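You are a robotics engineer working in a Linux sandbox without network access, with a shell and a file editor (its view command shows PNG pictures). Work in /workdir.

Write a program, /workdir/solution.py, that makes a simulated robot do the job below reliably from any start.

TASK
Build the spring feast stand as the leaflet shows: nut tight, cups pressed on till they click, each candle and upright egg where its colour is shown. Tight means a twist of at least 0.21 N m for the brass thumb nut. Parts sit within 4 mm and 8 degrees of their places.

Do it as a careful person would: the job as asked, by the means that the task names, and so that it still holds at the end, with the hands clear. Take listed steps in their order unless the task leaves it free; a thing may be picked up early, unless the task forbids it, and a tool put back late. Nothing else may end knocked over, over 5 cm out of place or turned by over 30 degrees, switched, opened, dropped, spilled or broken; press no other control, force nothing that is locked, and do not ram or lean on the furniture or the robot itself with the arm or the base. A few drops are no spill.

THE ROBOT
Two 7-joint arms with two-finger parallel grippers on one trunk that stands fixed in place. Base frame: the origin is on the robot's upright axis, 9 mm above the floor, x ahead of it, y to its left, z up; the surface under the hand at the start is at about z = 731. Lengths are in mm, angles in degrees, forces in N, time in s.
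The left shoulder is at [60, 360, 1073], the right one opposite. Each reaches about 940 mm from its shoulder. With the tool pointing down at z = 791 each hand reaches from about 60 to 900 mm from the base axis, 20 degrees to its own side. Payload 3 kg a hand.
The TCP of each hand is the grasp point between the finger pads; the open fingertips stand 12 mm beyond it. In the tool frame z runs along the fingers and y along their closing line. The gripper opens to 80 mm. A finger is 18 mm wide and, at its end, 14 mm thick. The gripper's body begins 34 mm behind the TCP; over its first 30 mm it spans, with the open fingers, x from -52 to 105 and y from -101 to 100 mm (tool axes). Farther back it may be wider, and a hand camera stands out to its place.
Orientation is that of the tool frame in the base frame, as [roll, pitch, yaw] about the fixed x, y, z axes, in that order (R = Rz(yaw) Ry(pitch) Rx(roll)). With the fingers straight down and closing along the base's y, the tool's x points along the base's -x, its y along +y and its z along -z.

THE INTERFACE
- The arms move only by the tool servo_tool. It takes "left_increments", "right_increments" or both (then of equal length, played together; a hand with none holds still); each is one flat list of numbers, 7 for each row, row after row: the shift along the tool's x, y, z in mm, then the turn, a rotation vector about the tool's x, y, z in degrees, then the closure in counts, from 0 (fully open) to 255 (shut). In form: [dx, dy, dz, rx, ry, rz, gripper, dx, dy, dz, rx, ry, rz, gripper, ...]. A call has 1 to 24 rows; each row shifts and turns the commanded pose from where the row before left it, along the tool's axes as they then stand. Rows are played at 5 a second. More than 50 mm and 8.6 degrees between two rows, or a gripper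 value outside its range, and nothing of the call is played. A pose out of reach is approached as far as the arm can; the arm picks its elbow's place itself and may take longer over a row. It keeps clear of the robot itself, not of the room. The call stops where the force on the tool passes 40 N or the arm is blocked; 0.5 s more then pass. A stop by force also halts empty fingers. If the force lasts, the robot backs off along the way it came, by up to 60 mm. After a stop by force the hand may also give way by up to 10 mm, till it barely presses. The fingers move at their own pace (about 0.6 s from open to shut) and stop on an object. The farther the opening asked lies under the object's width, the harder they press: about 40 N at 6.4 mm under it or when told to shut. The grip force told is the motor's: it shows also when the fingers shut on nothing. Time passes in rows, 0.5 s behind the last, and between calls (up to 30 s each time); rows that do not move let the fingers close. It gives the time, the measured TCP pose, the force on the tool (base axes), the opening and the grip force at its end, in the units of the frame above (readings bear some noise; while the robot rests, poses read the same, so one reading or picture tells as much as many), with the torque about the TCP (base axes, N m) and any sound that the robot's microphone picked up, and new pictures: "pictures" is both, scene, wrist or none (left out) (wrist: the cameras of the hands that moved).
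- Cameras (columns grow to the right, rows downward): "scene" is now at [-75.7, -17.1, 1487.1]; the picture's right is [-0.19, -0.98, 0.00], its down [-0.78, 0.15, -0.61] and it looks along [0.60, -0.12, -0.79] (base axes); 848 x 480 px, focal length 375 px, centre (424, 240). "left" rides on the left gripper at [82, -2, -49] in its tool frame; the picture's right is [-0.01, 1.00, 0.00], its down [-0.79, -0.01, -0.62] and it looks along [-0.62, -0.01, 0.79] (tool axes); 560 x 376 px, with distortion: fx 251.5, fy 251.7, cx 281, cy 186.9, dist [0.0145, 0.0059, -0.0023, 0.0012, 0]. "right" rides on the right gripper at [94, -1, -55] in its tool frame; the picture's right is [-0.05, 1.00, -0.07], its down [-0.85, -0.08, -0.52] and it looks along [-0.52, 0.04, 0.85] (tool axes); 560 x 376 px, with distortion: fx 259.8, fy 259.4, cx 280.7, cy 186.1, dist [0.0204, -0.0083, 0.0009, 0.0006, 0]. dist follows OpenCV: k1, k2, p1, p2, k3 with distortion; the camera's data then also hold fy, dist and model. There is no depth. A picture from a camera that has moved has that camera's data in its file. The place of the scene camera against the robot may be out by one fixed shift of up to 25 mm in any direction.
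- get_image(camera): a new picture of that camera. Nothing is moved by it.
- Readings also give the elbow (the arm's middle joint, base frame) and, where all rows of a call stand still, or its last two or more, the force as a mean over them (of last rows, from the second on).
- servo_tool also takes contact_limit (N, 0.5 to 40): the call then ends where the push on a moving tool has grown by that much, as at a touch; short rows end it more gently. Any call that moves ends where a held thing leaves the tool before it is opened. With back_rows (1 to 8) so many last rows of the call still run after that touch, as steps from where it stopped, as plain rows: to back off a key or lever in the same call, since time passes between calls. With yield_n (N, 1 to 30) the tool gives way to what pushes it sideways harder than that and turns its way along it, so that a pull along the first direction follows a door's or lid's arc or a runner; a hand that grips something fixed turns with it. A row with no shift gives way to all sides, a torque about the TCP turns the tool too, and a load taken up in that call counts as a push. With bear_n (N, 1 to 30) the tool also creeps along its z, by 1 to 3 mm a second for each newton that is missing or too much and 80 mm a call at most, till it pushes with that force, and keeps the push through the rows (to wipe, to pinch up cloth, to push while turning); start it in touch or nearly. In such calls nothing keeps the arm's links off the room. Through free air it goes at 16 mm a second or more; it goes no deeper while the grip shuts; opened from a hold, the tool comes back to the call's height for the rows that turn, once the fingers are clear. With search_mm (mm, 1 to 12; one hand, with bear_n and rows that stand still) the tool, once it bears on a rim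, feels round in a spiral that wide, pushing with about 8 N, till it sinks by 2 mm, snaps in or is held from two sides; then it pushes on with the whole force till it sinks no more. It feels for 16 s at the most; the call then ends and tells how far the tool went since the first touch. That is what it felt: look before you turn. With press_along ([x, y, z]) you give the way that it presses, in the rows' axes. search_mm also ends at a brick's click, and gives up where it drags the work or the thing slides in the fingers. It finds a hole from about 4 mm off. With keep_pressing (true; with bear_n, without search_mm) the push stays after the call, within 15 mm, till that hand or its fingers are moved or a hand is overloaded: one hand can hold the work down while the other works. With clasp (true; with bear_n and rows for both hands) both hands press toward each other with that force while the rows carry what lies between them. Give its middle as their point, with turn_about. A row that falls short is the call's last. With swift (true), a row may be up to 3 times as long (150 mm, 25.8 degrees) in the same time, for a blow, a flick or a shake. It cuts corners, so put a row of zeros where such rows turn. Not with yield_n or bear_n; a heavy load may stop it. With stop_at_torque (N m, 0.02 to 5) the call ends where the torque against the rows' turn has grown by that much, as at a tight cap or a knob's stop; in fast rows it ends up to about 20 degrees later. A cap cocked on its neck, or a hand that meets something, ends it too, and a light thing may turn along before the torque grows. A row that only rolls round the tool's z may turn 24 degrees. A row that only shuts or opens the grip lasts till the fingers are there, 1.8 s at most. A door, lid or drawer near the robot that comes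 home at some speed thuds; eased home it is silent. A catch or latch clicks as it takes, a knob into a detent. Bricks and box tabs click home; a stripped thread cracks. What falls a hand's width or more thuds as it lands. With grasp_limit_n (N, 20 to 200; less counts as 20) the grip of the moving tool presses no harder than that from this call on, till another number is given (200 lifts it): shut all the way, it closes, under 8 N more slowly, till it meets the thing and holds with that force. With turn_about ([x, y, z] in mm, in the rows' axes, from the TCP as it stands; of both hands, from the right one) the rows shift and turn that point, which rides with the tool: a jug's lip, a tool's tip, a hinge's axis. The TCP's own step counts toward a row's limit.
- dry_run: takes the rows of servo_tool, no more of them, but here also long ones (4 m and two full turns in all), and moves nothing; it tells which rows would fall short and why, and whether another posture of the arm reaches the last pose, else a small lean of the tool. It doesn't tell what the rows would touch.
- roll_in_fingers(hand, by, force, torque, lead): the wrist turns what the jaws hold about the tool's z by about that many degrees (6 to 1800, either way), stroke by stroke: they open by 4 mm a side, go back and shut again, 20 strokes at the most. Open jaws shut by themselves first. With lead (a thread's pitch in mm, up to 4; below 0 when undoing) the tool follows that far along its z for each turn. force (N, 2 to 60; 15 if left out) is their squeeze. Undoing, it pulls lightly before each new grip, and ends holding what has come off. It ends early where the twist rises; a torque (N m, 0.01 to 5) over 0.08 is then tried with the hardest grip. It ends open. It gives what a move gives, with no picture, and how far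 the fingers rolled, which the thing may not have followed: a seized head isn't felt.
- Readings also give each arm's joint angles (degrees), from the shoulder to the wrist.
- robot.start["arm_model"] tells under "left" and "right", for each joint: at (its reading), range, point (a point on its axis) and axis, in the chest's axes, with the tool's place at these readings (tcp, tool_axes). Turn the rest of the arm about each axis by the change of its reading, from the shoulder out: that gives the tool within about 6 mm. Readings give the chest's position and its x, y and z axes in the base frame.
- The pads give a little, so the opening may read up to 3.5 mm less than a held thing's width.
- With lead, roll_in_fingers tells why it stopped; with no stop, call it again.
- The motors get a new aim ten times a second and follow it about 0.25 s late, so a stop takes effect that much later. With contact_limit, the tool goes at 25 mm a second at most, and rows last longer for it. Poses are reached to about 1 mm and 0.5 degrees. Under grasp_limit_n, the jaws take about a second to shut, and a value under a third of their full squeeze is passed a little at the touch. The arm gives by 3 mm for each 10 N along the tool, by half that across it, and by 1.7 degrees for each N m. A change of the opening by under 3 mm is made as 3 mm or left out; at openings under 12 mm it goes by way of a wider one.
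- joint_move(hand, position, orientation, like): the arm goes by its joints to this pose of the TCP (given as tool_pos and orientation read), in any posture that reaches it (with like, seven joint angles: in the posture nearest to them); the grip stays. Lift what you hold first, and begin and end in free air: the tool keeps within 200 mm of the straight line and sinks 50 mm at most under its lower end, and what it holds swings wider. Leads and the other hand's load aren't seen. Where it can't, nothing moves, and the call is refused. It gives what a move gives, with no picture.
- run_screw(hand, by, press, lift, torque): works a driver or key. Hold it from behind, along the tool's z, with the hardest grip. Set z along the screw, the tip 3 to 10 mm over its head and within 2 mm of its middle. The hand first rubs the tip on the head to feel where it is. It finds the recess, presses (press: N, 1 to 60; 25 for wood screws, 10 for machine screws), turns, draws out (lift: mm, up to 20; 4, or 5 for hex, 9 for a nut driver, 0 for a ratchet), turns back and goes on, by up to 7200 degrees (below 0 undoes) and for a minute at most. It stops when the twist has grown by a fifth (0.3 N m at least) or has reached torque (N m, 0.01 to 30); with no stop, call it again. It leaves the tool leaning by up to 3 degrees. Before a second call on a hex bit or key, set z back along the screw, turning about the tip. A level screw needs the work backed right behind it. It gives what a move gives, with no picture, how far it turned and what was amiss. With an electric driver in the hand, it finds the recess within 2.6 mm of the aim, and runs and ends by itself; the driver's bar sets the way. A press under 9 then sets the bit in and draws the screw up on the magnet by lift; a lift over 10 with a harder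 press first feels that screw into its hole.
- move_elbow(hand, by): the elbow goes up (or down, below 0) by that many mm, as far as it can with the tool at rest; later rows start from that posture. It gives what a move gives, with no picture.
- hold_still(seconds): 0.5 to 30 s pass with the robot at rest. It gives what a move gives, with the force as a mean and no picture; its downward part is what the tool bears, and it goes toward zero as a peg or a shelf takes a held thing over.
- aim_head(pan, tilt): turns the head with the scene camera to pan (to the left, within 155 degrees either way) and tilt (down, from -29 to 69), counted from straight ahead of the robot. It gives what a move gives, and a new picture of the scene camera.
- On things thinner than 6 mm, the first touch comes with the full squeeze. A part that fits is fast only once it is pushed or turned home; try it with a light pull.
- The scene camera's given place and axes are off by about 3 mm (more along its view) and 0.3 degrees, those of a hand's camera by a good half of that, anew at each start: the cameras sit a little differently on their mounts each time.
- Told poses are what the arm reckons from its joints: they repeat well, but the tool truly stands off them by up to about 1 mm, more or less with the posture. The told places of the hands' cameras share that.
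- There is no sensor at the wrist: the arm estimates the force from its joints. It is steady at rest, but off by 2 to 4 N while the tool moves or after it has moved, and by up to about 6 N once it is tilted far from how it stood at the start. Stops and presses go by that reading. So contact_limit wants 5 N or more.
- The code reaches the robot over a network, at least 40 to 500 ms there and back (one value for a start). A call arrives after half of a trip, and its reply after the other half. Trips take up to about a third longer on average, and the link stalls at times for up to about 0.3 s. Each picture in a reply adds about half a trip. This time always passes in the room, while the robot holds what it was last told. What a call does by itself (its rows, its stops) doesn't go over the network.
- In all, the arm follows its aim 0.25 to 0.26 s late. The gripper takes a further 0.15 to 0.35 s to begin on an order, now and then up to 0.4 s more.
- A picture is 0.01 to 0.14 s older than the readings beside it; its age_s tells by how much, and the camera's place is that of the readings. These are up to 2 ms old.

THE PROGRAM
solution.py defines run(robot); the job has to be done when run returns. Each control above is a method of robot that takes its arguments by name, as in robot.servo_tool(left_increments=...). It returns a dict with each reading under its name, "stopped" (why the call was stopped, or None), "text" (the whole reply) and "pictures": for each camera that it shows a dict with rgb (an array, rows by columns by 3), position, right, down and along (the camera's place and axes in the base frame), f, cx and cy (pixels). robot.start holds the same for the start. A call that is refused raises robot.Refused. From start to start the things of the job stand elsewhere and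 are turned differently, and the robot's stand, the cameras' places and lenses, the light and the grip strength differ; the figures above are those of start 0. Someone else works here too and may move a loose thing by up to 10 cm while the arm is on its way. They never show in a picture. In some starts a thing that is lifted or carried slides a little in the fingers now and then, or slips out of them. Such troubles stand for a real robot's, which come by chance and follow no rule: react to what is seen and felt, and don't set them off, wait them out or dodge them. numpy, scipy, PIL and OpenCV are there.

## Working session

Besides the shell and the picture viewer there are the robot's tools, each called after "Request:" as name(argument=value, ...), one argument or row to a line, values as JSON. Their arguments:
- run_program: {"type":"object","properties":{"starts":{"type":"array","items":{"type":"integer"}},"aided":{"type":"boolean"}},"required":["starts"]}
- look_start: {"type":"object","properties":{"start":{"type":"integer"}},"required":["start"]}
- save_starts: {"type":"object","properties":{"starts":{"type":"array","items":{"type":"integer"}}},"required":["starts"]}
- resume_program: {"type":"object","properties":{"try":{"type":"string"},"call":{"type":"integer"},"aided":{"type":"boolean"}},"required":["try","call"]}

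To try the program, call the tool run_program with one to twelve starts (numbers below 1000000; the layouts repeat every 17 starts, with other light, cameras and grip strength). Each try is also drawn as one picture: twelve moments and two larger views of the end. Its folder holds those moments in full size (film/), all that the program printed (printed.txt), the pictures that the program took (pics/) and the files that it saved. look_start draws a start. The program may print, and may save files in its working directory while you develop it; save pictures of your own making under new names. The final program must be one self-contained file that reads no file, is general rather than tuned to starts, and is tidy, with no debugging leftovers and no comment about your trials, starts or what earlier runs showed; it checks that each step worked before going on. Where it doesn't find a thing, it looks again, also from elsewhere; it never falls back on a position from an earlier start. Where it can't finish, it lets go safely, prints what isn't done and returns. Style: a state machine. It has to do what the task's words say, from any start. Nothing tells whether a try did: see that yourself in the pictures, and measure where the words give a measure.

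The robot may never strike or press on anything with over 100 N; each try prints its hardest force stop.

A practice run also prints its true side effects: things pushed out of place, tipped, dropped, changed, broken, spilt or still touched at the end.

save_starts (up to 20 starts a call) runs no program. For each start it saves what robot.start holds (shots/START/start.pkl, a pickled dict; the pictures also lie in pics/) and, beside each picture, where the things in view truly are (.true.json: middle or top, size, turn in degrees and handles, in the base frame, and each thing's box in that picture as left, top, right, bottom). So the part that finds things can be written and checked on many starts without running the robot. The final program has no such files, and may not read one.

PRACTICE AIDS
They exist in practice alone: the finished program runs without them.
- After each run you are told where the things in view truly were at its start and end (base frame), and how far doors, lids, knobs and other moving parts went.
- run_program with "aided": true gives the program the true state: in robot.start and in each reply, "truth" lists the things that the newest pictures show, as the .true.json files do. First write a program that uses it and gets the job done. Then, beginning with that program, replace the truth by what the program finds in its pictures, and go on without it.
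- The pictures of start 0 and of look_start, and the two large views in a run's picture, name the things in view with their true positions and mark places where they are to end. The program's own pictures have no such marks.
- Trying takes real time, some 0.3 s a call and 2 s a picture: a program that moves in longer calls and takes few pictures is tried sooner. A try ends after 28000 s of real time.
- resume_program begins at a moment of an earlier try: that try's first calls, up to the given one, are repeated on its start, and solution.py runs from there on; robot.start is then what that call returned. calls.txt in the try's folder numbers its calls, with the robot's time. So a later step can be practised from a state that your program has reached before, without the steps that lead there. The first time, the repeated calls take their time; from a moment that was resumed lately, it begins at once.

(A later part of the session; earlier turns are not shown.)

```bash
cd /workdir && sed -n 318,390p src/g_job.py && cat src/d_robot.py
```

```text
            makeshift = thing.kind == "egg" and self.toppled
            return self.planner(thing, hand.other, hand=hand).transfer(thing, places, makeshift)

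        def pass_it(hand):
            return thing.pose.tilt > 30 and thing.kind != "egg" and self.planner(thing, hand.other, hand=hand).relay(
                thing, self.planner(thing, hand, hand=hand.other).seating_grasps(thing, places))

        def move_it(hand, part=thing, *gone):
            planner = self.planner(part, hand.other, *gone, hand=hand)
            return planner.transfer(part, planner.free_places(part, {0, part.rest}), makeshift=True)

        def push_it(hand):
            return thing in scene.loose and self.planner(thing, hand.other, hand=hand).push(thing)

        neighbours = sorted((t for t in scene.loose if 0 < norm(t.centre - thing.centre) < 140),
                            key=lambda t: norm(t.centre - thing.centre) - t.centre[2])
        ways = [(seat_it, thing, State.ALIGN), (pass_it, thing, State.HAND_OVER), (move_it, thing, State.SET_ASIDE)]
        ways += [(lambda hand, part=part: move_it(hand, thing, part) and move_it(hand, part), part, State.SET_ASIDE)
                 for part in neighbours[:3]]
        for (way, part, errand), hand in itertools.product([*ways, (push_it, thing, None)], hands):
            self.option = way(hand)
            if self.option:
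                self.thing, self.errand = part, errand
                self.use(hand)
                return State.PICK if errand else State.PUSH
        raise Trouble("there is no room to take the part")

    def reach(self):
        """Brings the hand just before the part, and makes sure that it is still there."""
        hand, thing = self.hand, self.thing
        hand.grip(self.option.width + self.option.spare)
        self.travel(self.option.rows)
        view, others = hand.look(), self.scene.things(thing)
        if view.sees(thing.pose(thing.shape.core), others).mean() > 0.3:
            now = refit(thing, [view], others, slack=(3, 3, 0.1, 1, 1, 3))
            shift = flat(now.centre - thing.centre) * (now.quality > 0.2)
            if norm(shift) > 4 or now.quality <= 0.2 and thing in self.scene.loose:
                raise Trouble("the part is not where it was")
            shift *= ramp(now.quality, 0.3, 0.5) * (0.4 + 0.6 * ramp(norm(shift), 1.5, 3))  # a small one is mostly noise
            thing.pose, self.option.tool = thing.pose.shifted(shift), self.option.tool.shifted(shift)

    def push(self):
        self.reach()
        hand, tool, stroke = self.hand, self.option.tool, self.option.stroke
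        self.close_in(tool)
        left = self.creep(tool.shifted(stroke), TOUCH)
        self.thing.pose = self.thing.pose.shifted(stroke - left * unit(stroke))
        behind = hand.aim.shifted(-4 * unit(stroke))
        hand.move(behind, behind @ Pose(-50 * Z), pace=0.15)
        return State.CHOOSE

    def pick(self):
        self.reach()
        self.take(self.thing, self.option.tool, self.option.width)
        if self.thing is self.seat.thing:
            self.unseat()
        self.scene.loose.remove(self.thing)
        self.hand.move(self.hand.aim.shifted(50 * Z), pace=0.15)
        return self.errand

    def unseat(self):
        self.scene.built.remove(self.seat.thing)
        self.scene.loose.append(self.seat.thing)
        self.seat.thing = None

    def hand_over(self):
        """Passes a part that lay on its side to the other hand, which takes it from its top."""
        giver, taker, thing = self.hand, self.hand.other, self.hand.load
        self.use(giver)
        giving, taking = self.planner(taker), self.planner(giver, hand=taker)
        grasp = giving.second_grasp(Grasp(0.0, giver.hold.inverse, giver.held_width), taking.seating_grasps(thing, self.places()))
        self.travel(grasp and giving.meeting(taking, grasp))
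        self.measure_hold()
# ---------------------------------------------------------------- the robot

ROW_SHIFT, ROW_TURN, CALL_ROWS = 45.0, 8.0, 24
FULL_OPENING, PAD_MIDDLE = 80.0, 2.7
JOINT_MARGINS = vec(6, 6, 6, 2.5, 6, 6, 5)
EASY_POSTURE = [0.0, -20.0, 0.0, 140.0, 0.0, 60.0, 0.0]


class Trouble(Exception):
    """A step did not go as planned."""


def between(a, b, shift, degrees):
    """Evenly spaced poses after a, up to b, in steps no longer than these."""
    rotation = turn_vector(a.R.T @ b.R)
    n = math.ceil(max(norm(b.p - a.p) / shift, norm(rotation) / degrees, 1e-6))
    return [Pose(a.p + (b.p - a.p) * k / n, a.R @ turn(rotation, k / n)) for k in range(1, n + 1)]


def through(poses, shift, degrees):
    """The same along straight lines from pose to pose."""
    return [pose for a, b in zip(poses, poses[1:]) for pose in between(a, b, shift + 1e-6, degrees + 1e-6)]


class Linkage:
    """An arm's joints, to foresee how it will stand along a path."""

    def __init__(self, model, chest):
        self.at, self.limits = vec(*model["at"]), vec(*model["range"])
        self.points, self.axes = chest(model["point"]), unit(vec(*model["axis"])) @ chest.R.T
        self.tool = chest @ Pose(model["tcp"], np.transpose(model["tool_axes"]))

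    def forward(self, joints):
        """The tool's pose, and a point and an axis for each joint."""
        moved, points, axes = Pose(), [], []
        for point, axis, by in zip(self.points, self.axes, joints - self.at):
            points.append(moved(point))
            axes.append(moved.R @ axis)
            moved = moved @ Pose().turned(turn(axis, by), point)
        return moved @ self.tool, np.array(points), np.array(axes)

    def solve(self, joints, goal):
        """The joints nearest to these that reach a nearby goal, or None."""
        low = np.minimum(self.limits[:, 0] + JOINT_MARGINS, joints - 0.2)
        high = np.maximum(self.limits[:, 1] - JOINT_MARGINS, joints + 0.2)
        for _ in range(12):
            tool, points, axes = self.forward(joints)
            error = np.r_[(goal.p - tool.p) / 300, cv2.Rodrigues(goal.R @ tool.R.T)[0][:, 0]]
            if norm(error) < 0.003:
                return joints if np.all((joints > low) & (joints < high)) else None
            jacobian = np.hstack([np.cross(axes, tool.p - points) / 300, axes]).T
            step = jacobian.T @ np.linalg.solve(jacobian @ jacobian.T + 0.002 * np.eye(6), error)
            joints = joints + np.degrees(step)
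        return None

    def forearm(self, joints):
        """The middles of balls that cover the elbow, the forearm and the wrist."""
        tool, points, axes = self.forward(joints)
        bulges = [points[k] + side * 60 * axes[k] for k in (3, 5) for side in (-1, 1)]
        return np.vstack([np.linspace(points[3], points[4], 5), *bulges, tool(-230 * Z)])


class Hand:
    """One arm with its gripper and camera. Both hands share the dict of latest readings."""

    def __init__(self, name, robot, readings):
        self.name, self.robot, self.readings = name, robot, readings
        self.side, self.other = 1 if name == "left" else -1, None
        chest = Pose(readings["chest position"], np.transpose(readings["chest axes"]))
        self.linkage = Linkage(readings["arm_model"][name], chest)
        self.lens = readings["pictures"][name]
        self.told_mount = self.mount = self.pose.inverse @ camera_pose(self.lens)
        self.tone, self.opening, self.aim, self.heard = Tone(), FULL_OPENING, self.pose, ""
        self.load, self.hold, self.held_width = None, Pose(), 0.0  # what the fingers hold, its pose in them, its width

    def reading(self, name):
        return np.array(self.readings[f"{self.name}_{name}"], float)

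    @property
    def pose(self):
        return Pose(self.reading("tool_pos"), Rotation.from_euler("xyz", self.reading("orientation"), True).as_matrix())

    @property
    def width(self):
        return float(self.reading("gripper_width"))

    @property
    def joints(self):
        return self.reading("joint angles")

    @property
    def force(self):
        return self.reading("wrist_force")

    def call(self, control, **arguments):
        reply = getattr(self.robot, control)(**arguments)
        self.readings.update(reply)
        self.aim = self.pose
        self.heard += reply.get("heard") or ""
        if self.load:
            self.load.pose = self.pose @ self.hold
            if self.width < 0.5 * self.held_width:
                thing, self.load = self.load, None
                raise Trouble(f"the {thing} slipped out of the fingers")
        return reply

    def play(self, poses, **options):
        """Takes the tool through these poses, one row each. Gives the last reply."""
        closure, rows = 255 * (1 - self.opening / FULL_OPENING), []
        doubt = 0.25 + 0.65 * ramp(norm(poses[-1].p - self.aim.p), 20, 250)
        for a, b in zip([self.aim, *poses], poses):
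            rows.append([*a.local(b.p), *turn_vector(a.R.T @ b.R), closure])
        for first in range(0, len(rows), CALL_ROWS):
            increments = [float(value) for row in rows[first:first + CALL_ROWS] for value in row]
            reply = self.call("servo_tool", **{f"{self.name}_increments": increments}, **options)
            if reply["stopped"]:
                return reply
        scatter = poses[-1].p - self.pose.p
        if norm(scatter) < 2:  # the tool settles a little beside its aim, differently each time
            self.aim = Pose(poses[-1].p - doubt * scatter, self.pose.R)
        return reply

    def move(self, *path, pace=1.0, **options):
        """Goes in straight lines through the poses of the path."""
        return self.play(through([self.aim, *path], ROW_SHIFT * pace, ROW_TURN * pace), **options)

    def rest(self, rows=1, **options):
        return self.play([self.aim] * rows, **options)

    def grip(self, opening, **options):
        self.opening = float(np.clip(opening, 0, FULL_OPENING))
        return self.rest(**options)

    def twist(self, degrees, rows=CALL_ROWS, **options):
        """Rolls the tool clockwise, after a short rest."""
        return self.play([self.aim @ level(ORIGIN, by) for by in np.linspace(-0.1, 1, rows).clip(0) * degrees], **options)

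    def roll_left(self, way):
        """How far the wrist can roll clockwise (1) or the other way (-1) in one stroke."""
        low, high = self.linkage.limits[6] + (25, -25)
        return min(self.joints[6] - low if way * self.side > 0 else high - self.joints[6], 200)

    @property
    def crooked(self):
        """Whether the elbow has drifted far to one side."""
        return abs(self.joints[2]) > 40

    def straighten(self, position):
        """Goes by the joints to a position in free air, fingers down and elbow up."""
        self.call("joint_move", hand=self.name, position=position.tolist(), orientation=[180.0, 0.0, 180.0], like=EASY_POSTURE)

    def view(self, picture, tool=None, at_load=False):
        """The picture as a view. The load hides what is behind it, unless it is the very thing to be looked at."""
        tool = tool or camera_pose(picture) @ self.told_mount.inverse
        load = [(self.load.shape, tool @ self.hold)] if self.load and not at_load else []
        return View(picture, tool @ self.mount, self.tone, [(fingers_shape(round(self.width)), tool), *load])

    def picture(self):
        return self.robot.get_image(camera=self.name)["pictures"][self.name]

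    def look(self, at_load=False):
        return self.view(self.picture(), at_load=at_load)

    def calibrate(self, pictures):
        """Finds the camera's colour cast, and its true place from the edges of the open black pads."""
        self.tone = measure_tone([View(picture, camera_pose(picture)) for picture in pictures])
        edges = [([8.75, side * 49.5, z], side * Y) for side in (-1, 1) for z in range(-3, 9)]
        edges += [([8.75, side * y, 10], Z) for side in (-1, 1) for y in np.arange(41.5, 48, 0.5)]
        points, outward = (np.array(column, float) for column in zip(*edges))
        mean = {**pictures[0], "rgb": np.mean([p["rgb"] for p in pictures], axis=0, dtype=np.float32)}
        for reach in (24, 12, 6, 3, 2):
            view = View(mean, self.mount)
            uv = view.project(points)
            along = unit(view.project(points + np.cross(X, outward)) - uv)
            normals = along[:, ::-1] * (-1, 1)
            offsets = np.arange(-reach - 3, reach + 3.1, 0.5)
            profile = sample(view.rgb, uv[:, None] + offsets[:, None] * normals[:, None]).mean(2)
            profile = profile ** GAMMA if reach < 5 else -1 / (profile + 10)
            rise = np.maximum(profile[:, 2:] - profile[:, :-2], 0)
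            rise = np.maximum(rise - 0.7 * rise.max(1, keepdims=True), 0) + 1e-9
            found = rise @ offsets[1:-1] / rise.sum(1)
            slope = np.column_stack([np.sum((view.project(points - axis) - uv) * normals, 1) for axis in (X, Y, Z)])
            shift = least_squares(lambda d: slope @ d - found, np.zeros(3), loss="soft_l1", f_scale=0.2).x
            self.mount = self.mount.shifted(shift)
```

```bash
cd /workdir && cat src/f_plan.py
```

```text
# ---------------------------------------------------------------- planning

# Boxes in the tool's frame, each by two opposite corners: palm, body, both cameras, bracket and wrist.
HAND_BODY = [[(-22, -103, -60), (22, 103, -33)], [(-33, -104, -108), (33, 104, -52)],
             [(-55, -19, -90), (-30, 19, -45)], [(62, -30, -100), (114, 30, -40)],
             [(30, -27, -115), (90, 27, -60)], [(-92, -65, -290), (55, 65, -115)]]
FINGER = [[(-9, 0, -7), (9, 14.5, 12)], [(-10.5, 5, -17), (10.5, 21, -7)], [(-10.5, 8, -34), (10.5, 27, -17)]]
CORNERS = vec(*itertools.product((-1, 1), repeat=3))
CARRY_HEIGHT = 112.0  # over the table: clear of any loose part, wherever it stands
WALL_GAP = 20.0  # walls may stand this close beyond the table's sides and back
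LINK_RADIUS = 65.0


def hand_boxes(opening, load=None):
    """The middles and half sizes of boxes round the hand and these points of its load."""
    fingers = [(vec(*box) + opening / 2 * Y) * (1, side, 1) for box in FINGER for side in (-1, 1)]
    boxes = vec(*HAND_BODY, *fingers, *([] if load is None else [(load.min(0), load.max(0))]))
    return boxes.mean(1), np.abs(boxes[:, 1] - boxes[:, 0]) / 2


def box_distance(points, boxes):
    beyond = np.abs(points[:, None] - boxes[0]) - boxes[1]
    return (norm(np.maximum(beyond, 0), axis=2) + np.minimum(beyond.max(2), 0)).min(1)


def box_corners(boxes):
    return (boxes[0][:, None] + boxes[1][:, None] * CORNERS).reshape(-1, 3)


@lru_cache(maxsize=None)
def hand_shape(opening):
    return Shape([Solid(box, "finger") for box in box_corners(hand_boxes(opening)).reshape(-1, 8, 3)], spacing=9.0)


@lru_cache(maxsize=None)
def hand_edges(opening):
    """Points along the edges of the hand's boxes, box by box."""
    lines = [np.roll((along, *across), k) for along in np.linspace(-1, 1, 15) for across in CORNERS[:4, 1:] for k in range(3)]
    middles, halves = hand_boxes(opening)
    return middles[:, None] + halves[:, None] * vec(*lines)


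def hands_gap(relative, openings):
    """How near two hands come, where the second has this pose in the first one's frame. Between fingers it counts fourfold."""
    gap, body = math.inf, len(HAND_BODY)
    for pose, (own, other) in ((relative, openings), (relative.inverse, openings[::-1])):
        points, (middles, halves) = pose(hand_edges(round(other))), hand_boxes(own)
        gap = min(gap, box_distance(points.reshape(-1, 3), (middles[:body], halves[:body])).min(),
                  4 * box_distance(points[body:].reshape(-1, 3), (middles[body:], halves[body:])).min())
    return gap


def unlike(a, b):
    """How much two poses differ, with 2 mm counted as a degree."""
    return norm(turn_vector(a.R.T @ b.R)) + norm(a.p - b.p) / 2


def spin_of(R):
    """How far a tool is turned about the vertical, from DOWN."""
    upright = turn(swing(R[:, 2], -Z)) @ R
    return wrap(heading(upright[:, 1]) - 90)


def glide(a, b, long_way, bow):
    """Rows from a to b that turn about the vertical, on a line bowed forward by that much."""
    spins = spin_of(a.R), spin_of(b.R)
    by = wrap(spins[1] - spins[0])
    by -= long_way * math.copysign(360, by)
    lean = turn_vector((turn(Z, by) @ a.R).T @ b.R)
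    n = math.ceil(max((norm(b.p - a.p) + np.pi * bow) / ROW_SHIFT, (abs(by) + norm(lean)) / ROW_TURN, 1))
    return [Pose(a.p + (b.p - a.p) * t + bow * math.sin(np.pi * t) * X, turn(Z, by * t) @ a.R @ turn(lean, t))
            for t in np.arange(1, n + 1) / n]


@dataclass
class Pinch:
    """A place to take a part by. The frame's y is the closing line, and its z points to the hand."""
    frame: Pose
    width: float
    backs: tuple  # how far the TCP may stay behind the frame's origin
    cost: float = 0.0
    makeshift: bool = False  # only good for moving the part to a better spot


PINCHES = {
    "egg": [Pinch(Pose(EGG_WAIST * Z), 2 * EGG_RADIUS, (4,)),
            Pinch(Pose(EGG_HEIGHT / 2 * Z, turn(X, 90)), EGG_HEIGHT, (4,), 20, True)],
    "hub": [Pinch(Pose(13 * Z), 2 * HUB_HALF, (4, 7)),
            *(Pinch(Pose(vec(0, -17, 10), turn(X, 90) @ turn(Z, flip)), HUB_HEIGHT, (4,), 10, True) for flip in (0, 180)),
            Pinch(Pose(7 * Z, turn(X, 180)), 2 * HUB_HALF, (4,), 10, True)],
    "arm": [*(Pinch(level(vec(6, 0, 5.5), flip), ARM_THICKNESS, (8.3, 10.5)) for flip in (180, 0)),
            *(Pinch(level(vec(ARM_REACH, 0, 10.7), spin), 17.4, (7.5,), 30, True) for spin in range(0, 360, 45)),
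            *(Pinch(Pose(at, turn(X, side) @ turn(Z, flip)), width, backs, 5, True) for side in (90, -90) for flip in (0, 180)
              for at, width, backs in ((vec(ARM_REACH + 2, 0, 7.4), 21.8, (6, 8.5)), (vec(45, 0, -8), 9, (8, 10))))],
    "dish": [Pinch(Pose(vec(0, side * 43.6, 22.5), turn(X, -side * 12.5)), 4, (7,)) for side in (1, -1)],
    "nut": [Pinch(Pose(8.5 * Z), 2 * NUT_RADIUS, (6, 9)), Pinch(Pose(8.5 * Z, turn(X, 180)), 2 * NUT_RADIUS, (8.5,), 0, True)],
    "cup": [Pinch(Pose(21 * Z), 2 * CUP_RADIUS, (4, 7)), Pinch(Pose(10.7 * Z, turn(X, 180)), 37.1, (4, 7), 5, True)],
    "pot": [Pinch(Pose(62 * Z), 2 * POT_RADIUS, (4,)), Pinch(Pose(68 * Z), 2 * POT_RADIUS, (4,), 8),
            Pinch(Pose(28 * Z), 54.5, (7,), 10, True), Pinch(Pose(11 * Z), 53.5, (7,), 20, True)],
    "candle": [Pinch(Pose(64 * Z), 2 * CANDLE_RADIUS, (4, 7)), Pinch(Pose(35 * Z), 2 * CANDLE_RADIUS, (5, 8), 5, True)],
}
SYMMETRY = {"hub": 90, "arm": 360}  # the other parts are round
LEANS = (0, 12, 24, 35, 43, 50)
WIDE_SPARE, NARROW_SPARE = 18.0, 10.0  # by how much the open fingers are wider than the part


def same_poses(kind, pose):
    """The poses in which the part looks as it does in this one."""
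    first = heading(pose.R[2]) if kind not in SYMMETRY else 0
    return [pose @ level(ORIGIN, first + spin) for spin in range(0, 360, SYMMETRY.get(kind, 10))]


@dataclass
class Grasp:
    cost: float
    tool: Pose  # in the part's frame
    width: float
    hover: float = 40.0  # how far back the fingers are clear of the part


@lru_cache(maxsize=None)
def grasps(kind, shape, scale, makeshift):
    """The grasps of a part, cheapest first. A part that is screwed or pressed on has to be held straight for it."""
    slants = {by: by for by in (LEANS[:1] if kind in ("nut", "cup") else LEANS)}
    if makeshift:
        slants = {by: abs(wrap(by, 90)) for by in range(0, 50 if kind in SYMMETRY else 155, 15)}
    found = []
    for pinch in PINCHES[kind]:
        for (rank, back), lean in itertools.product(enumerate(pinch.backs), {side * by for by in slants for side in (1, -1)}):
            tool = Pose(scale * pinch.frame.p, pinch.frame.R @ turn(Y, lean) @ DOWN) @ Pose(-back * Z)
            held, slant, width = tool.local(shape.cloud), slants[abs(lean)], scale * pinch.width
            if (makeshift or not pinch.makeshift) and box_distance(held, hand_boxes(width + 3)).min() > 0.3:
                found.append(Grasp(pinch.cost + 0.7 * slant + 6 * bool(slant) + 8 * rank, tool, width, 28 - held[:, 2].min()))
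    return sorted(found, key=lambda grasp: grasp.cost)


@dataclass
class Place:
    """Where a part may be put: in a seat of the stand, or else on the table."""
    pose: Pose
    seat: object = None
    cost: float = 0.0


class Route(list):
    """Rows for the tool, with a cost for how awkward they are for the arm."""
    cost = 0.0


@dataclass
class Option:
    """A pose of the tool in which it takes a part, or lets go of it at a place."""
    cost: float
    tool: Pose
    width: float
    spare: float
    place: Place = None
    rows: Route = None  # lead the hand from where it is to hover before the pose
    stroke: np.ndarray = None  # the way that the tool goes on from there, if it pushes the part


class Planner:
    """Finds poses and paths for one hand that keep clear of the scene as it is now."""

    CELL = 40.0

    def __init__(self, scene, hand, ignore=(), variety=0, bumps=(), other_at=None):
        """bumps are poses on the way to which the tool met something; other_at is where the other hand is going to be."""
        self.scene, self.hand, self.things, self.bumps = scene, hand, scene.things(*ignore), bumps
        if hand.other not in ignore:
            other, tool = hand.other, other_at or hand.other.pose
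            self.things += [(hand_shape(round(other.width)), tool), *([(other.load.shape, tool @ other.hold)] if other.load else [])]
        self.variety, self.random = variety, np.random.default_rng(variety)
        self.margin = -1.5 if hand.load else 0.5  # a part in the hand has to go on as it was planned
        feet = [thing.pose(thing.shape.vertices)[:, 2].min() for thing in ignore if isinstance(thing, Thing)]
        self.floor = np.clip(min(feet, default=scene.z), scene.z - 4, scene.z)  # the table's height, by the part to be taken
        clouds = [pose(shape.cloud) for shape, pose in self.things] + [scene.fittings]
        self.points = np.vstack(clouds)
        self.owner = np.repeat(np.arange(len(clouds)), [len(cloud) for cloud in clouds])
        cells, index = np.unique(np.round(self.points / self.CELL), axis=0, return_inverse=True)
        self.cells, self.cell_of = cells * self.CELL, index.ravel()
        self.boxes = hand_boxes(hand.width, hand.hold(hand.load.shape.vertices) if hand.load else None)

    def jitter(self):
        """A random cost, so that a step that failed is next tried in another way."""
        return 8 * np.clip(self.variety - 1, 0, 3) * self.random.random()

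    def gaps(self, tool, boxes, reach):
        """The distances from the boxes to each thing, to the fittings, and to the table or a wall."""
        near = (box_distance(tool.local(self.cells), boxes) < reach + 0.87 * self.CELL)[self.cell_of]
        gaps = np.full(len(self.things) + 2, float(reach))
        np.minimum.at(gaps, self.owner[near], box_distance(tool.local(self.points[near]), boxes))
        corners = tool(box_corners(boxes))
        gaps[-1] = min(corners[:, 2].min() - self.floor, self.scene.room(corners, 1000).min() + WALL_GAP)
        return gaps

    def crowding(self, tool, boxes):
        """A cost that grows as things come near the hand; infinite where it would touch."""
        *things, fittings, room = self.gaps(tool, boxes, 12)
        bumps = sum(unlike(tool, bump) < 15 for bump in self.bumps)
        if min(*things, room) < self.margin or bumps > 1 or fittings < -4 - self.variety:
            return math.inf
        return 40 * np.sum(ramp(vec(*things), 12, 0) ** 2) + 30 * ramp(fittings, 2, -3) + 45 * bumps

    def strain(self, tool):
        """A cost for a wrist that is turned far, or lies very near to the shoulder or far from it."""
        way = tool(-210 * Z) - self.hand.linkage.points[0]
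        return (abs(wrap(spin_of(tool.R) - 0.6 * heading(way))) / 20
                + 30 * ramp(norm(way), 330, 230) + 30 * ramp(norm(way), 720, 820))

    def eased(self, tool):
        """The pose, leant so that the wrist keeps its distance from the shoulder."""
        way = tool(-210 * Z) - self.hand.linkage.points[0]
        return tool.turned(turn(unit(np.cross(Z, way)), 40 * ramp(norm(way), 325, 190)), tool.p)

    def elbow_room(self, joints):
        balls = self.hand.linkage.forearm(joints)
        return min(norm(balls[:, None] - self.cells, axis=2).min() - 10, balls[:, 2].min() - self.scene.z,
                   self.scene.room(balls, 1000).min() + WALL_GAP / 2)

    def follow(self, rows, onward=()):
        """The rows as a route; None where the arm can't go along them and onward, or would hit something."""
        postures = [self.hand.joints]
        least = min(LINK_RADIUS, self.elbow_room(postures[0]) - 3)
        for pose in [*rows, *onward][::-2][::-1]:
            postures.append(self.hand.linkage.solve(postures[-1], pose))
            if postures[-1] is None or self.elbow_room(postures[-1]) < least:
                return None
        route, angles = Route(rows), np.abs(postures)
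        route.cost = (40 * ramp(angles[:, 2].max() - max(angles[0, 2], 35), 0, 60) + 15 * ramp(angles[1:, 3].max(), 157, 170)
                      + 30 * ramp(np.abs(np.diff(postures, axis=0)).max(), 28, 60))
        return route

    def line(self, goal, then=()):
        """The straight route to the goal, or None."""
        rows = between(self.hand.aim, goal, 15, ROW_TURN)
        free = all(self.gaps(pose, self.boxes, 6).min() > 4 for pose in rows)
        return self.follow(rows, through([goal, *then], ROW_SHIFT, ROW_TURN)) if free else None

    def route(self, goal, then=(), boxes=None):
        """The route up, over everything and down to the goal, from where the arm can go on to the further poses; or None."""
        start, boxes, routes = self.hand.aim, boxes or self.boxes, []
        onward = through([goal, *then], ROW_SHIFT, ROW_TURN)
        corners = box_corners(boxes)
        for bow, long_way in ((0, False), (130, False), (0, True), (130, True)):
            if routes and (long_way or routes[-1].cost < 10):
                break
            across = [start, *glide(start, goal, long_way, bow)]
            lowest = max(self.scene.z + CARRY_HEIGHT - (corners @ pose.R[2]).min() for pose in across)
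            for height in lowest + np.arange(0, 280, 25):
                raised = [self.eased(pose.shifted(max(height - pose.p[2], 0) * Z)) for pose in across]
                if all(self.gaps(pose, boxes, 24).min() >= 24 for pose in raised):
                    break
            up, down = (between(a, b, 30, ROW_TURN) for a, b in ((start, raised[0]), (raised[-1], goal)))
            route = self.follow(up + through(raised, ROW_SHIFT, ROW_TURN) + down, onward)
            if route and all(self.gaps(pose, boxes, 3).min() > self.margin + 1.5 for pose in route[len(up):]):
                route.cost += bow / 30
                routes.append(route)
        return min(routes, key=lambda route: route.cost, default=None)

    def viewpoint(self, points, screens, earlier, R=None, distance=150):
        """Rows to a pose that shows the points past the screens, from another side than the earlier views."""
        hand, middle, options = self.hand, points.mean(0), []
        turns = [turn(Z, spin) @ turn(Y, lean) @ DOWN for spin in range(-120, 121, 30) for lean in (0, 25, -20)]
        for tool_R in turns if R is None else [R, *turns]:
            effort = norm(turn_vector(tool_R.T @ (hand.pose.R if R is None else R))) / (25 if R is None else 4)
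            for offset in itertools.product((-45, 0, 45), (-55, 0, 55), (60, 85, 110, 140, 180, 230, 290)):
                tool = Pose(middle - tool_R @ offset, tool_R)
                sight = middle - tool(hand.mount.p)
                apart = min((angle(sight, middle - view.pose.p) for view in earlier), default=90)
                glare = ramp(angle(sight, -Z), 25, 10)
                options.append((effort + self.strain(tool) + abs(norm(sight) - distance) / 6 + max(35 - apart, 0)
                                + 10 * glare + max(angle(sight, -Z) - 45, 0) / 3 + 2 * (offset[1] == 0)
                                + norm(tool.p - hand.pose.p) / 150 + self.jitter(), tool))
        best, corners = (math.inf, None), box_corners(self.boxes)
        for cost, tool in sorted(options, key=lambda option: option[0]):
            if cost >= best[0] - 3:
                break
            if tool(corners)[:, 2].min() > self.scene.z + CARRY_HEIGHT and self.gaps(tool, self.boxes, 16).min() >= 16:
                cost += 60 * (1 - hand.view(hand.lens, tool).sees(points, screens).mean())
                rows = cost < best[0] - 3 and self.route(tool)
                if rows and cost + rows.cost < best[0]:
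                    best = cost + rows.cost, rows
        return best[1]

    def best_option(self, places, grasp, spares, limit=math.inf):
        """The best of the places at which the hand can get to a part in this grasp, or None."""
        options = []
        for spare in spares:
            boxes = hand_boxes(grasp.width + spare)
            for place in places:
                tool = place.pose @ grasp.tool
                if tool.R[2, 2] < -0.3 and abs(tool.R[2, 1]) < 0.52:
                    cost = place.cost + self.strain(tool) + 30 * abs(tool.R[2, 1]) + spares[0] - spare + self.jitter()
                    if cost < limit:
                        options.append(Option(cost + self.crowding(tool, boxes), tool, grasp.width, spare, place))
        best, tried = None, []
        for option in sorted(options, key=lambda option: option.cost):
            tool = option.tool
            if option.cost + 3 * bool(best) >= limit or len(tried) > 6:
                break
            if all(unlike(tool, other) > 25 for other in tried):
                tried.append(tool)
                rows = self.route(tool @ Pose(-grasp.hover * Z), [tool, tool.shifted(50 * Z)], hand_boxes(grasp.width + option.spare))
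                if rows and option.cost + rows.cost < limit:
                    limit = option.cost + rows.cost
                    best = replace(option, cost=limit, rows=rows)
        return best

    def best_take(self, thing, sequel, makeshift):
        """The best way to take the thing, or None. sequel(grasp, limit) tells how it could go on from a grasp."""
        best, limit = None, math.inf
        sources = [Place(pose) for pose in same_poses(thing.kind, thing.pose)]
        for grasp in grasps(thing.kind, thing.shape, self.scene.scale, makeshift):
            if grasp.cost + 8 > limit:
                break
            take = self.best_option(sources, grasp, (WIDE_SPARE, NARROW_SPARE), limit - grasp.cost)
            then = take and sequel(grasp, 2 * (limit - grasp.cost - take.cost))
            if then:
                limit = grasp.cost + take.cost + then.cost / 2
                best = replace(take, cost=limit)
        return best

    def transfer(self, thing, places, makeshift=False):
        """The best way to take the thing so that it can go to one of the places, or None."""
        return self.best_take(thing, lambda grasp, limit: self.best_option(places, grasp, (NARROW_SPARE,), limit), makeshift)

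    def seating_grasps(self, thing, places):
        """All the grasps in which this hand could bring the thing to one of the places, cheapest first."""
        found = []
        for grasp in grasps(thing.kind, thing.shape, self.scene.scale, False):
            put = grasp.cost < 35 and self.best_option(places, grasp, (NARROW_SPARE,))
            for spin in range(0, 360, SYMMETRY.get(thing.kind, 30)) if put else ():
                found.append(replace(grasp, cost=grasp.cost + put.cost, tool=level(ORIGIN, spin) @ grasp.tool))
        return sorted(found, key=lambda grasp: grasp.cost)

    def second_grasp(self, first, candidates, limit=math.inf):
        """The best of the grasps for the other hand while this one holds the part in the first, or None."""
        best = None
        for grasp in candidates:
            if grasp.cost >= limit:
                break
            relative, openings = first.tool.inverse @ grasp.tool, (first.width + NARROW_SPARE, grasp.width + NARROW_SPARE)
            gap = hands_gap(relative, (first.width, grasp.width))
            cost = grasp.cost + 200 * ramp(gap, 30, 5) ** 2 + self.jitter()
            if gap > 5 and cost < limit and all(hands_gap(pose, openings) > 5 for back in (0, 20, 45)
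                                                for pose in (relative @ Pose(-back * Z), relative.shifted(back * Z))):
                best, limit = replace(grasp, cost=cost), cost
        return best

    def relay(self, thing, seating_grasps):
        """The best way to take the thing so that the other hand can take it over, or None."""
        return self.best_take(thing, lambda grasp, limit: self.second_grasp(grasp, seating_grasps, limit), makeshift=True)

    def meeting(self, taker, grasp):
        """Rows that hold the load out to where the taker's hand can get to it in this grasp, or None."""
        hand, scene, options = self.hand, self.scene, []
        relative = hand.hold @ grasp.tool
        apart = unit(relative.R[:, 2] - Z) * hand.side
        ahead = unit(np.cross(relative.R[:, 2] + Z + 0.01 * X, apart))
        even = vec(ahead, apart, np.cross(ahead, apart))  # both wrists to their own sides, equally high
        for *spot, yaw, tip, roll in itertools.product((340, 420, 500, 580), (-240, -120, 0, 120, 240), (170, 240, 310, 380),
                                                       (0, 25, -25), (0, 25, -25), (0, 20, -20)):
            tool = Pose(spot + scene.z * Z, turn(Z, yaw) @ turn(X, roll) @ turn(Y, tip) @ even)
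            over_stand = ramp(norm(flat(tool.p - scene.stand.pose.p)), 220, 140)
            options.append((self.strain(tool) + taker.strain(tool @ relative) + spot[2] / 12 + 20 * over_stand
                            + 20 * ramp(scene.room(tool.p), 160, 60) + (abs(yaw) + abs(tip) + abs(roll)) / 8 + self.jitter(), tool))
        for _, tool in sorted(options, key=lambda option: option[0])[:600]:
            goal = tool @ relative
            hover = goal @ Pose(-(grasp.hover + 30) * Z)
            if all(planner.gaps(pose, planner.boxes, 35).min() >= 35 for planner, pose in ((self, tool), (taker, goal), (taker, hover))):
                rows = self.route(tool, [tool @ Pose(-100 * Z)])
                leeway = [goal @ Pose(R=turn(Z, by)) for by in (10, -10)]
                if rows and taker.route(hover, leeway) and Planner(scene, hand.other, other_at=tool).route(hover, leeway):
                    return rows
        return None

    def push(self, thing):
        """A stroke of the shut fingers that shoves the thing to where it has more room, or None."""
        cloud, boxes, body = thing.pose(thing.shape.cloud), hand_boxes(0), len(HAND_BODY)
        foot, height = cloud[:, 2].min(), np.ptp(cloud[:, 2])
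        low, tall = (cKDTree(self.points[self.points[:, 2] > foot + over]) for over in (3, 22))
        least = min(low.query(cloud)[0].min(), 4) - 1.5
        strokes = [length * turn(Z, yaw)[:, 0] for yaw in range(0, 360, 10) for length in (25, 50, 80)]
        outward = flat(thing.centre - self.hand.linkage.points[0])
        strokes = [(norm(way) / 8 - min(tall.query(cloud + way)[0].min(), 50) + max(abs(norm(outward + way) - 520), 150) / 2
                    + self.jitter(), way) for way in strokes if self.scene.room(thing.centre + way) > 70
                   and all(low.query(cloud + part * way)[0].min() > least for part in np.linspace(0.1, 1, 8))]
        for _, way in sorted(strokes, key=lambda stroke: stroke[0])[:30]:
            places = []
            for spin, lean, share in itertools.product(range(0, 360, 90), (0, 18, -18, 36, -36), (0.3, 0.55, 0.8)):
                for axis in (X, Y) if lean else (X,):
                    R = turn(Z, heading(way) + spin) @ turn(axis, lean) @ DOWN
                    tips = box_corners((boxes[0][body:], boxes[1][body:])) @ R[2]
                    tool = Pose(flat(thing.centre - 6 * R[:, 2]) + (foot + max(share * height, 2) - tips.min()) * Z, R)
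                    while box_distance(tool.local(cloud), (boxes[0][body:], boxes[1][body:])).min() < 3 or \
                            thing.shape.contains(thing.pose.local(tool.p)):
                        tool = tool.shifted(-3 * unit(way))
                    if box_distance(tool.local(cloud), (boxes[0][:body], boxes[1][:body])).min() > 8:
                        places.append(Place(tool, cost=abs(lean) / 2 + 40 * share + self.crowding(tool.shifted(way), boxes)
                                            + self.crowding(tool.shifted(way / 2), boxes)))
            option = self.best_option(places, Grasp(0.0, Pose(), 0.0, height + 15), (0.0,))
            if option:
                return replace(option, stroke=way)
        return None

    def free_places(self, thing, rests):
        """Places on the bare table, in easy reach, where the thing rests in one of these ways."""
        scene, shoulder = self.scene, self.hand.linkage.points[0]
        spots = scene.table(np.mgrid[-200:400:20.0, -500:501:20.0, 0:1].reshape(3, -1).T)
        fitting, low = self.owner == len(self.things), self.points[:, 2] < scene.z + 280
        gaps = [cKDTree(self.points[mask, :2]).query(spots[:, :2])[0] for mask in (low & ~fitting, fitting)]
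        room = np.min([gaps[0], 2 * gaps[1], scene.room(spots)], axis=0)
        costs = np.maximum(150 - room, 0) + np.abs(norm(flat(spots - shoulder), axis=1) - 520) / 5
        places = []
        for rank in range(3):
            spot = spots[costs.argmin()]
            costs[norm(spots - spot, axis=1) < 90] = math.inf
            for k in rests:
                for yaw in range(-180, 180, 30) if k or thing.kind in SYMMETRY else [0]:
                    pose = resting(thing.shape, turn(Z, yaw) @ turn(RESTS[thing.kind][k][0]), spot)
                    places += [Place(same, cost=20 * rank + 200 * bool(k)) for same in same_poses(thing.kind, pose)]
        return places
```

```bash
cd /workdir && grep -n -i "nut" src/b_shapes.py src/e_scene.py && cat dev/nutyaw.py dev/ed.py && grep -n -A22 "^INSERT nut" runs/028_start36/log.txt | head -50; grep -n -i "roll" runs/007_start0/log.txt runs/008_start0/log.txt runs/007*/printed.txt runs/008*/printed.txt 2>/dev/null | cut -c1-330 | head -12
```

```text
src/b_shapes.py:135:NUT_HEIGHT, NUT_BOSS, NUT_RADIUS = 13.4, 3.6, 14.0
src/b_shapes.py:175:    return Shape([block(-HUB_HALF, HUB_HALF, -HUB_HALF, HUB_HALF, 0, HUB_HEIGHT, "walnut")], marks)
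src/b_shapes.py:198:def nut_shape():
src/b_shapes.py:199:    marks = [patch(circle(4.25, NUT_HEIGHT, 16), "dark"), patch(circle(4.25, 0, 16), "dark", -Z)]
src/b_shapes.py:200:    return Shape([lathe([(NUT_RADIUS, NUT_BOSS), (NUT_RADIUS, NUT_HEIGHT)], "brass"),
src/b_shapes.py:201:                  lathe([(8, 0), (8, NUT_BOSS)], "brass", 16)], marks)
src/b_shapes.py:224:            "dish": dish_shape, "nut": nut_shape, "cup": cup_shape, "pot": pot_shape, "candle": candle_shape}
src/e_scene.py:154:PARTS = [("hub", None, 1), ("arm", None, 4), ("dish", None, 1), ("nut", None, 1), ("cup", None, 4), ("pot", None, 1),
src/e_scene.py:162:    "nut": [(ORIGIN, 0), (90 * Y, 360), (180 * Y, 0)],
src/e_scene.py:168:         "walnut": ("walnut", "copper", "red", "brass"), "green": ("green",), "blue": ("blue",)}
exec(open('dev/lib.py').read())
for r in sys.argv[1:]:
    F=unp(f'runs/{r}/fits.pkl'); out=[]
    for k,f in enumerate(F):
        T=f[5].get('truth') or []
        n=[x for x in T if 'thumb' in x['name']]; s=[x for x in T if 'stand' in x['name']]; d=[x for x in T if 'dish' in x['name']]
        if n and s and norm(n[0]['centre']-np.array(s[0]['centre']))<80:
            o='%s:%d/%d'%(f[5]['kind'][:3],wrap(n[0]['yaw']-s[0]['yaw']),n[0]['centre'][2]-s[0]['centre'][2])
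            if not out or o[3:]!=out[-1][3:]: out.append(o)
    print(r,*out)
def sub(f,a,b,n=1):
    f='/workdir/'+f; s=open(f).read()
    assert s.count(a)>=1 and (n==0 or s.count(a)==n),(f,s.count(a),a[:60])
    open(f,'w').write(s.replace(a,b))
def between(f,a,b,new):
    """replace from the start of a up to the start of b"""
    f='/workdir/'+f; s=open(f).read(); i=s.index(a); j=s.index(b,i+1) if b else len(s)
    open(f,'w').write(s[:i]+new+s[j:])
482:INSERT nut #300 t946
483-   #301 l servo 4 (520.3 -9.6 899.8) F(2 -2 -0) M 0.28 w 26.0 j3 -26 j7 3 
484-   #302 l servo 4 contac=9.0 (520.1 -10.1 884.8) F(2 -1 -0) M 0.27 w 26.0 j3 -26 j7 2 
485-   #303 l servo 14 contac=6.5 (520.1 -10.2 873.9) F(1 -1 -1) M 0.36 w 25.9 j3 -25 j7 2 {'stopped': 'stopped in row 7 (left hand): the force on the too'}
486-TIGHTEN nut #303 t958
487-   #304 l servo 24 bear_n=6 stop_a=0.7 (519.3 -9.7 873.4) F(-4 3 5) M 0.18 w 25.9 j3 12 j7 -168 
488-   #305 l servo 1 (519.3 -9.7 873.4) F(-3 2 1) M 0.17 w 25.9 j3 12 j7 -168 
489-   #306 l servo 1 (520.1 -10.1 873.4) F(-0 -0 -0) M 0.07 w 37.0 j3 12 j7 -168 
490-   #307 l servo 1 (520.1 -10.1 873.5) F(-0 -0 -1) M 0.06 w 37.0 j3 12 j7 -168 
491-   #308 l servo 14 (521.1 -9.7 872.7) F(-0 0 0) M 0.1 w 37.0 j3 -22 j7 17 
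492-   #309 l servo 1 (521.2 -9.8 873.0) F(-0 0 0) M 0.08 w 37.0 j3 -22 j7 17 
493-   #310 l servo 1 grasp_=200 (521.1 -10.0 873.0) F(0 -0 1) M 0.11 w 26.7 j3 -22 j7 17 
494-   #311 l servo 24 bear_n=12.0 stop_a=0.7 (519.0 -9.4 871.3) F(-7 4 11) M 0.08 w 26.7 j3 18 j7 -165 
495-   #312 l servo 2 (519.0 -9.5 871.3) F(-4 2 2) M 0.07 w 26.7 j3 18 j7 -165 
496-   #313 l servo 1 (519.0 -9.4 871.3) F(2 -1 -1) M 0.05 w 36.7 j3 18 j7 -165 
497-   #314 l servo 1 (521.7 -10.9 871.6) F(0 -1 -1) M 0.0 w 36.7 j3 18 j7 -165 
498-   #315 l servo 14 (522.0 -10.1 871.6) F(1 0 0) M -0.05 w 36.7 j3 -16 j7 20 
499-   #316 l servo 1 (519.6 -10.1 871.5) F(1 0 0) M 0.07 w 36.7 j3 -16 j7 20 
500-   #317 l servo 1 grasp_=200 (519.5 -10.0 871.5) F(1 1 0) M 0.06 w 26.6 j3 -16 j7 20 
501-   #318 l servo 24 bear_n=12.0 stop_a=0.7 (519.1 -9.6 868.7) F(-3 2 11) M -0.04 w 26.0 j3 22 j7 -162 
502-   #319 l servo 2 (519.1 -9.7 868.7) F(-0 0 3) M -0.04 w 26.0 j3 22 j7 -162 
503-   #320 l servo 1 (519.1 -9.7 867.5) F(0 -2 1) M -0.01 w 37.1 j3 22 j7 -163 
504-   #321 l servo 1 (520.2 -10.3 867.9) F(-0 -2 0) M 0.02 w 37.1 j3 22 j7 -163 
runs/007_start0/log.txt:124:   99 roll_ {'hand': 'left', 'by': 1800, 'force': 15, 'torque': 0.3, 'lead': 1.25} -> [ 449.5 -132.3  867.3] F [-0.3  0.9 -0.5] M [ 0.07  0.05 -0.02] w 41.4 0.1 {'fingers rolled': 1120.0, 'strokes': 7}
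runs/007_start0/log.txt:125:  pic 100 rolled
runs/007_start0/log.txt:126:   101 roll_ {'hand': 'left', 'by': 1800, 'force': 15, 'torque': 0.3, 'lead': 1.25} -> [ 449.  -131.3  865.7] F [-0.3  0.5 -0.3] M [0.05 0.13 0.07] w 41.4 0.0 {'fingers rolled': 900.0, 'strokes': 6}
runs/007_start0/log.txt:127:  pic 102 rolled
runs/007_start0/log.txt:128:   103 roll_ {'hand': 'left', 'by': 1800, 'force': 15, 'torque': 0.3, 'lead': 1.25} -> [ 448.9 -131.3  864.9] F [-0.7  0.  -0.6] M [0.13 0.08 0.16] w 41.1 0.0 {'stopped': 'the twist at the wrist rose to the torque asked for', 'fingers rolled': 311.0, 'strokes': 5}
runs/007_start0/log.txt:129:  pic 104 rolled
runs/008_start0/log.txt:34:   65 ('hand', 'left') ('by', 540) ('force', 15) ('torque', 0.3) ('lead', 1.25) [ 440.9 -128.7  869.1] F [-0.3  0.9  0.4] w 41.4 0.1 {'fingers rolled': 540.0, 'strokes': 4}
runs/008_start0/log.txt:36:   68 ('hand', 'left') ('by', 540) ('force', 15) ('torque', 0.3) ('lead', 1.25) [ 441.  -128.6  867.4] F [-1.2  0.5  0.1] w 41.4 0.0 {'fingers rolled': 540.0, 'strokes': 4}
runs/008_start0/log.txt:38:   71 ('hand', 'left') ('by', 540) ('force', 15) ('torque', 0.3) ('lead', 1.25) [ 441.8 -128.3  865.3] F [-1.2  0.8  0.7] w 41.4 0.0 {'fingers rolled': 540.0, 'strokes': 4}
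runs/008_start0/log.txt:40:   74 ('hand', 'left') ('by', 540) ('force', 15) ('torque', 0.3) ('lead', 1.25) [ 441.6 -128.2  863.7] F [-1.5  1.8 -1.2] w 41.4 0.0 {'fingers rolled': 540.0, 'strokes': 4}
runs/008_start0/log.txt:42:   77 ('hand', 'left') ('by', 540) ('force', 15) ('torque', 0.3) ('lead', 1.25) [ 444.  -126.   863.3] F [-0.8  2.2  1. ] w 40.8 0.1 {'fingers rolled': 282.0, 'strokes': 9}
runs/008_start0/log.txt:44:   80 ('hand', 'left') ('by', 540) ('force', 15) ('torque', 0.3) ('lead', 1.25) [ 442.1 -127.9  864.7] F [-0.7  1.4 -1.3] w 55.5 0.0 {'stopped': 'the force on the tool changed by as much as was asked; the c', 'fingers rolled': 47.0, 'strokes': 1}
```

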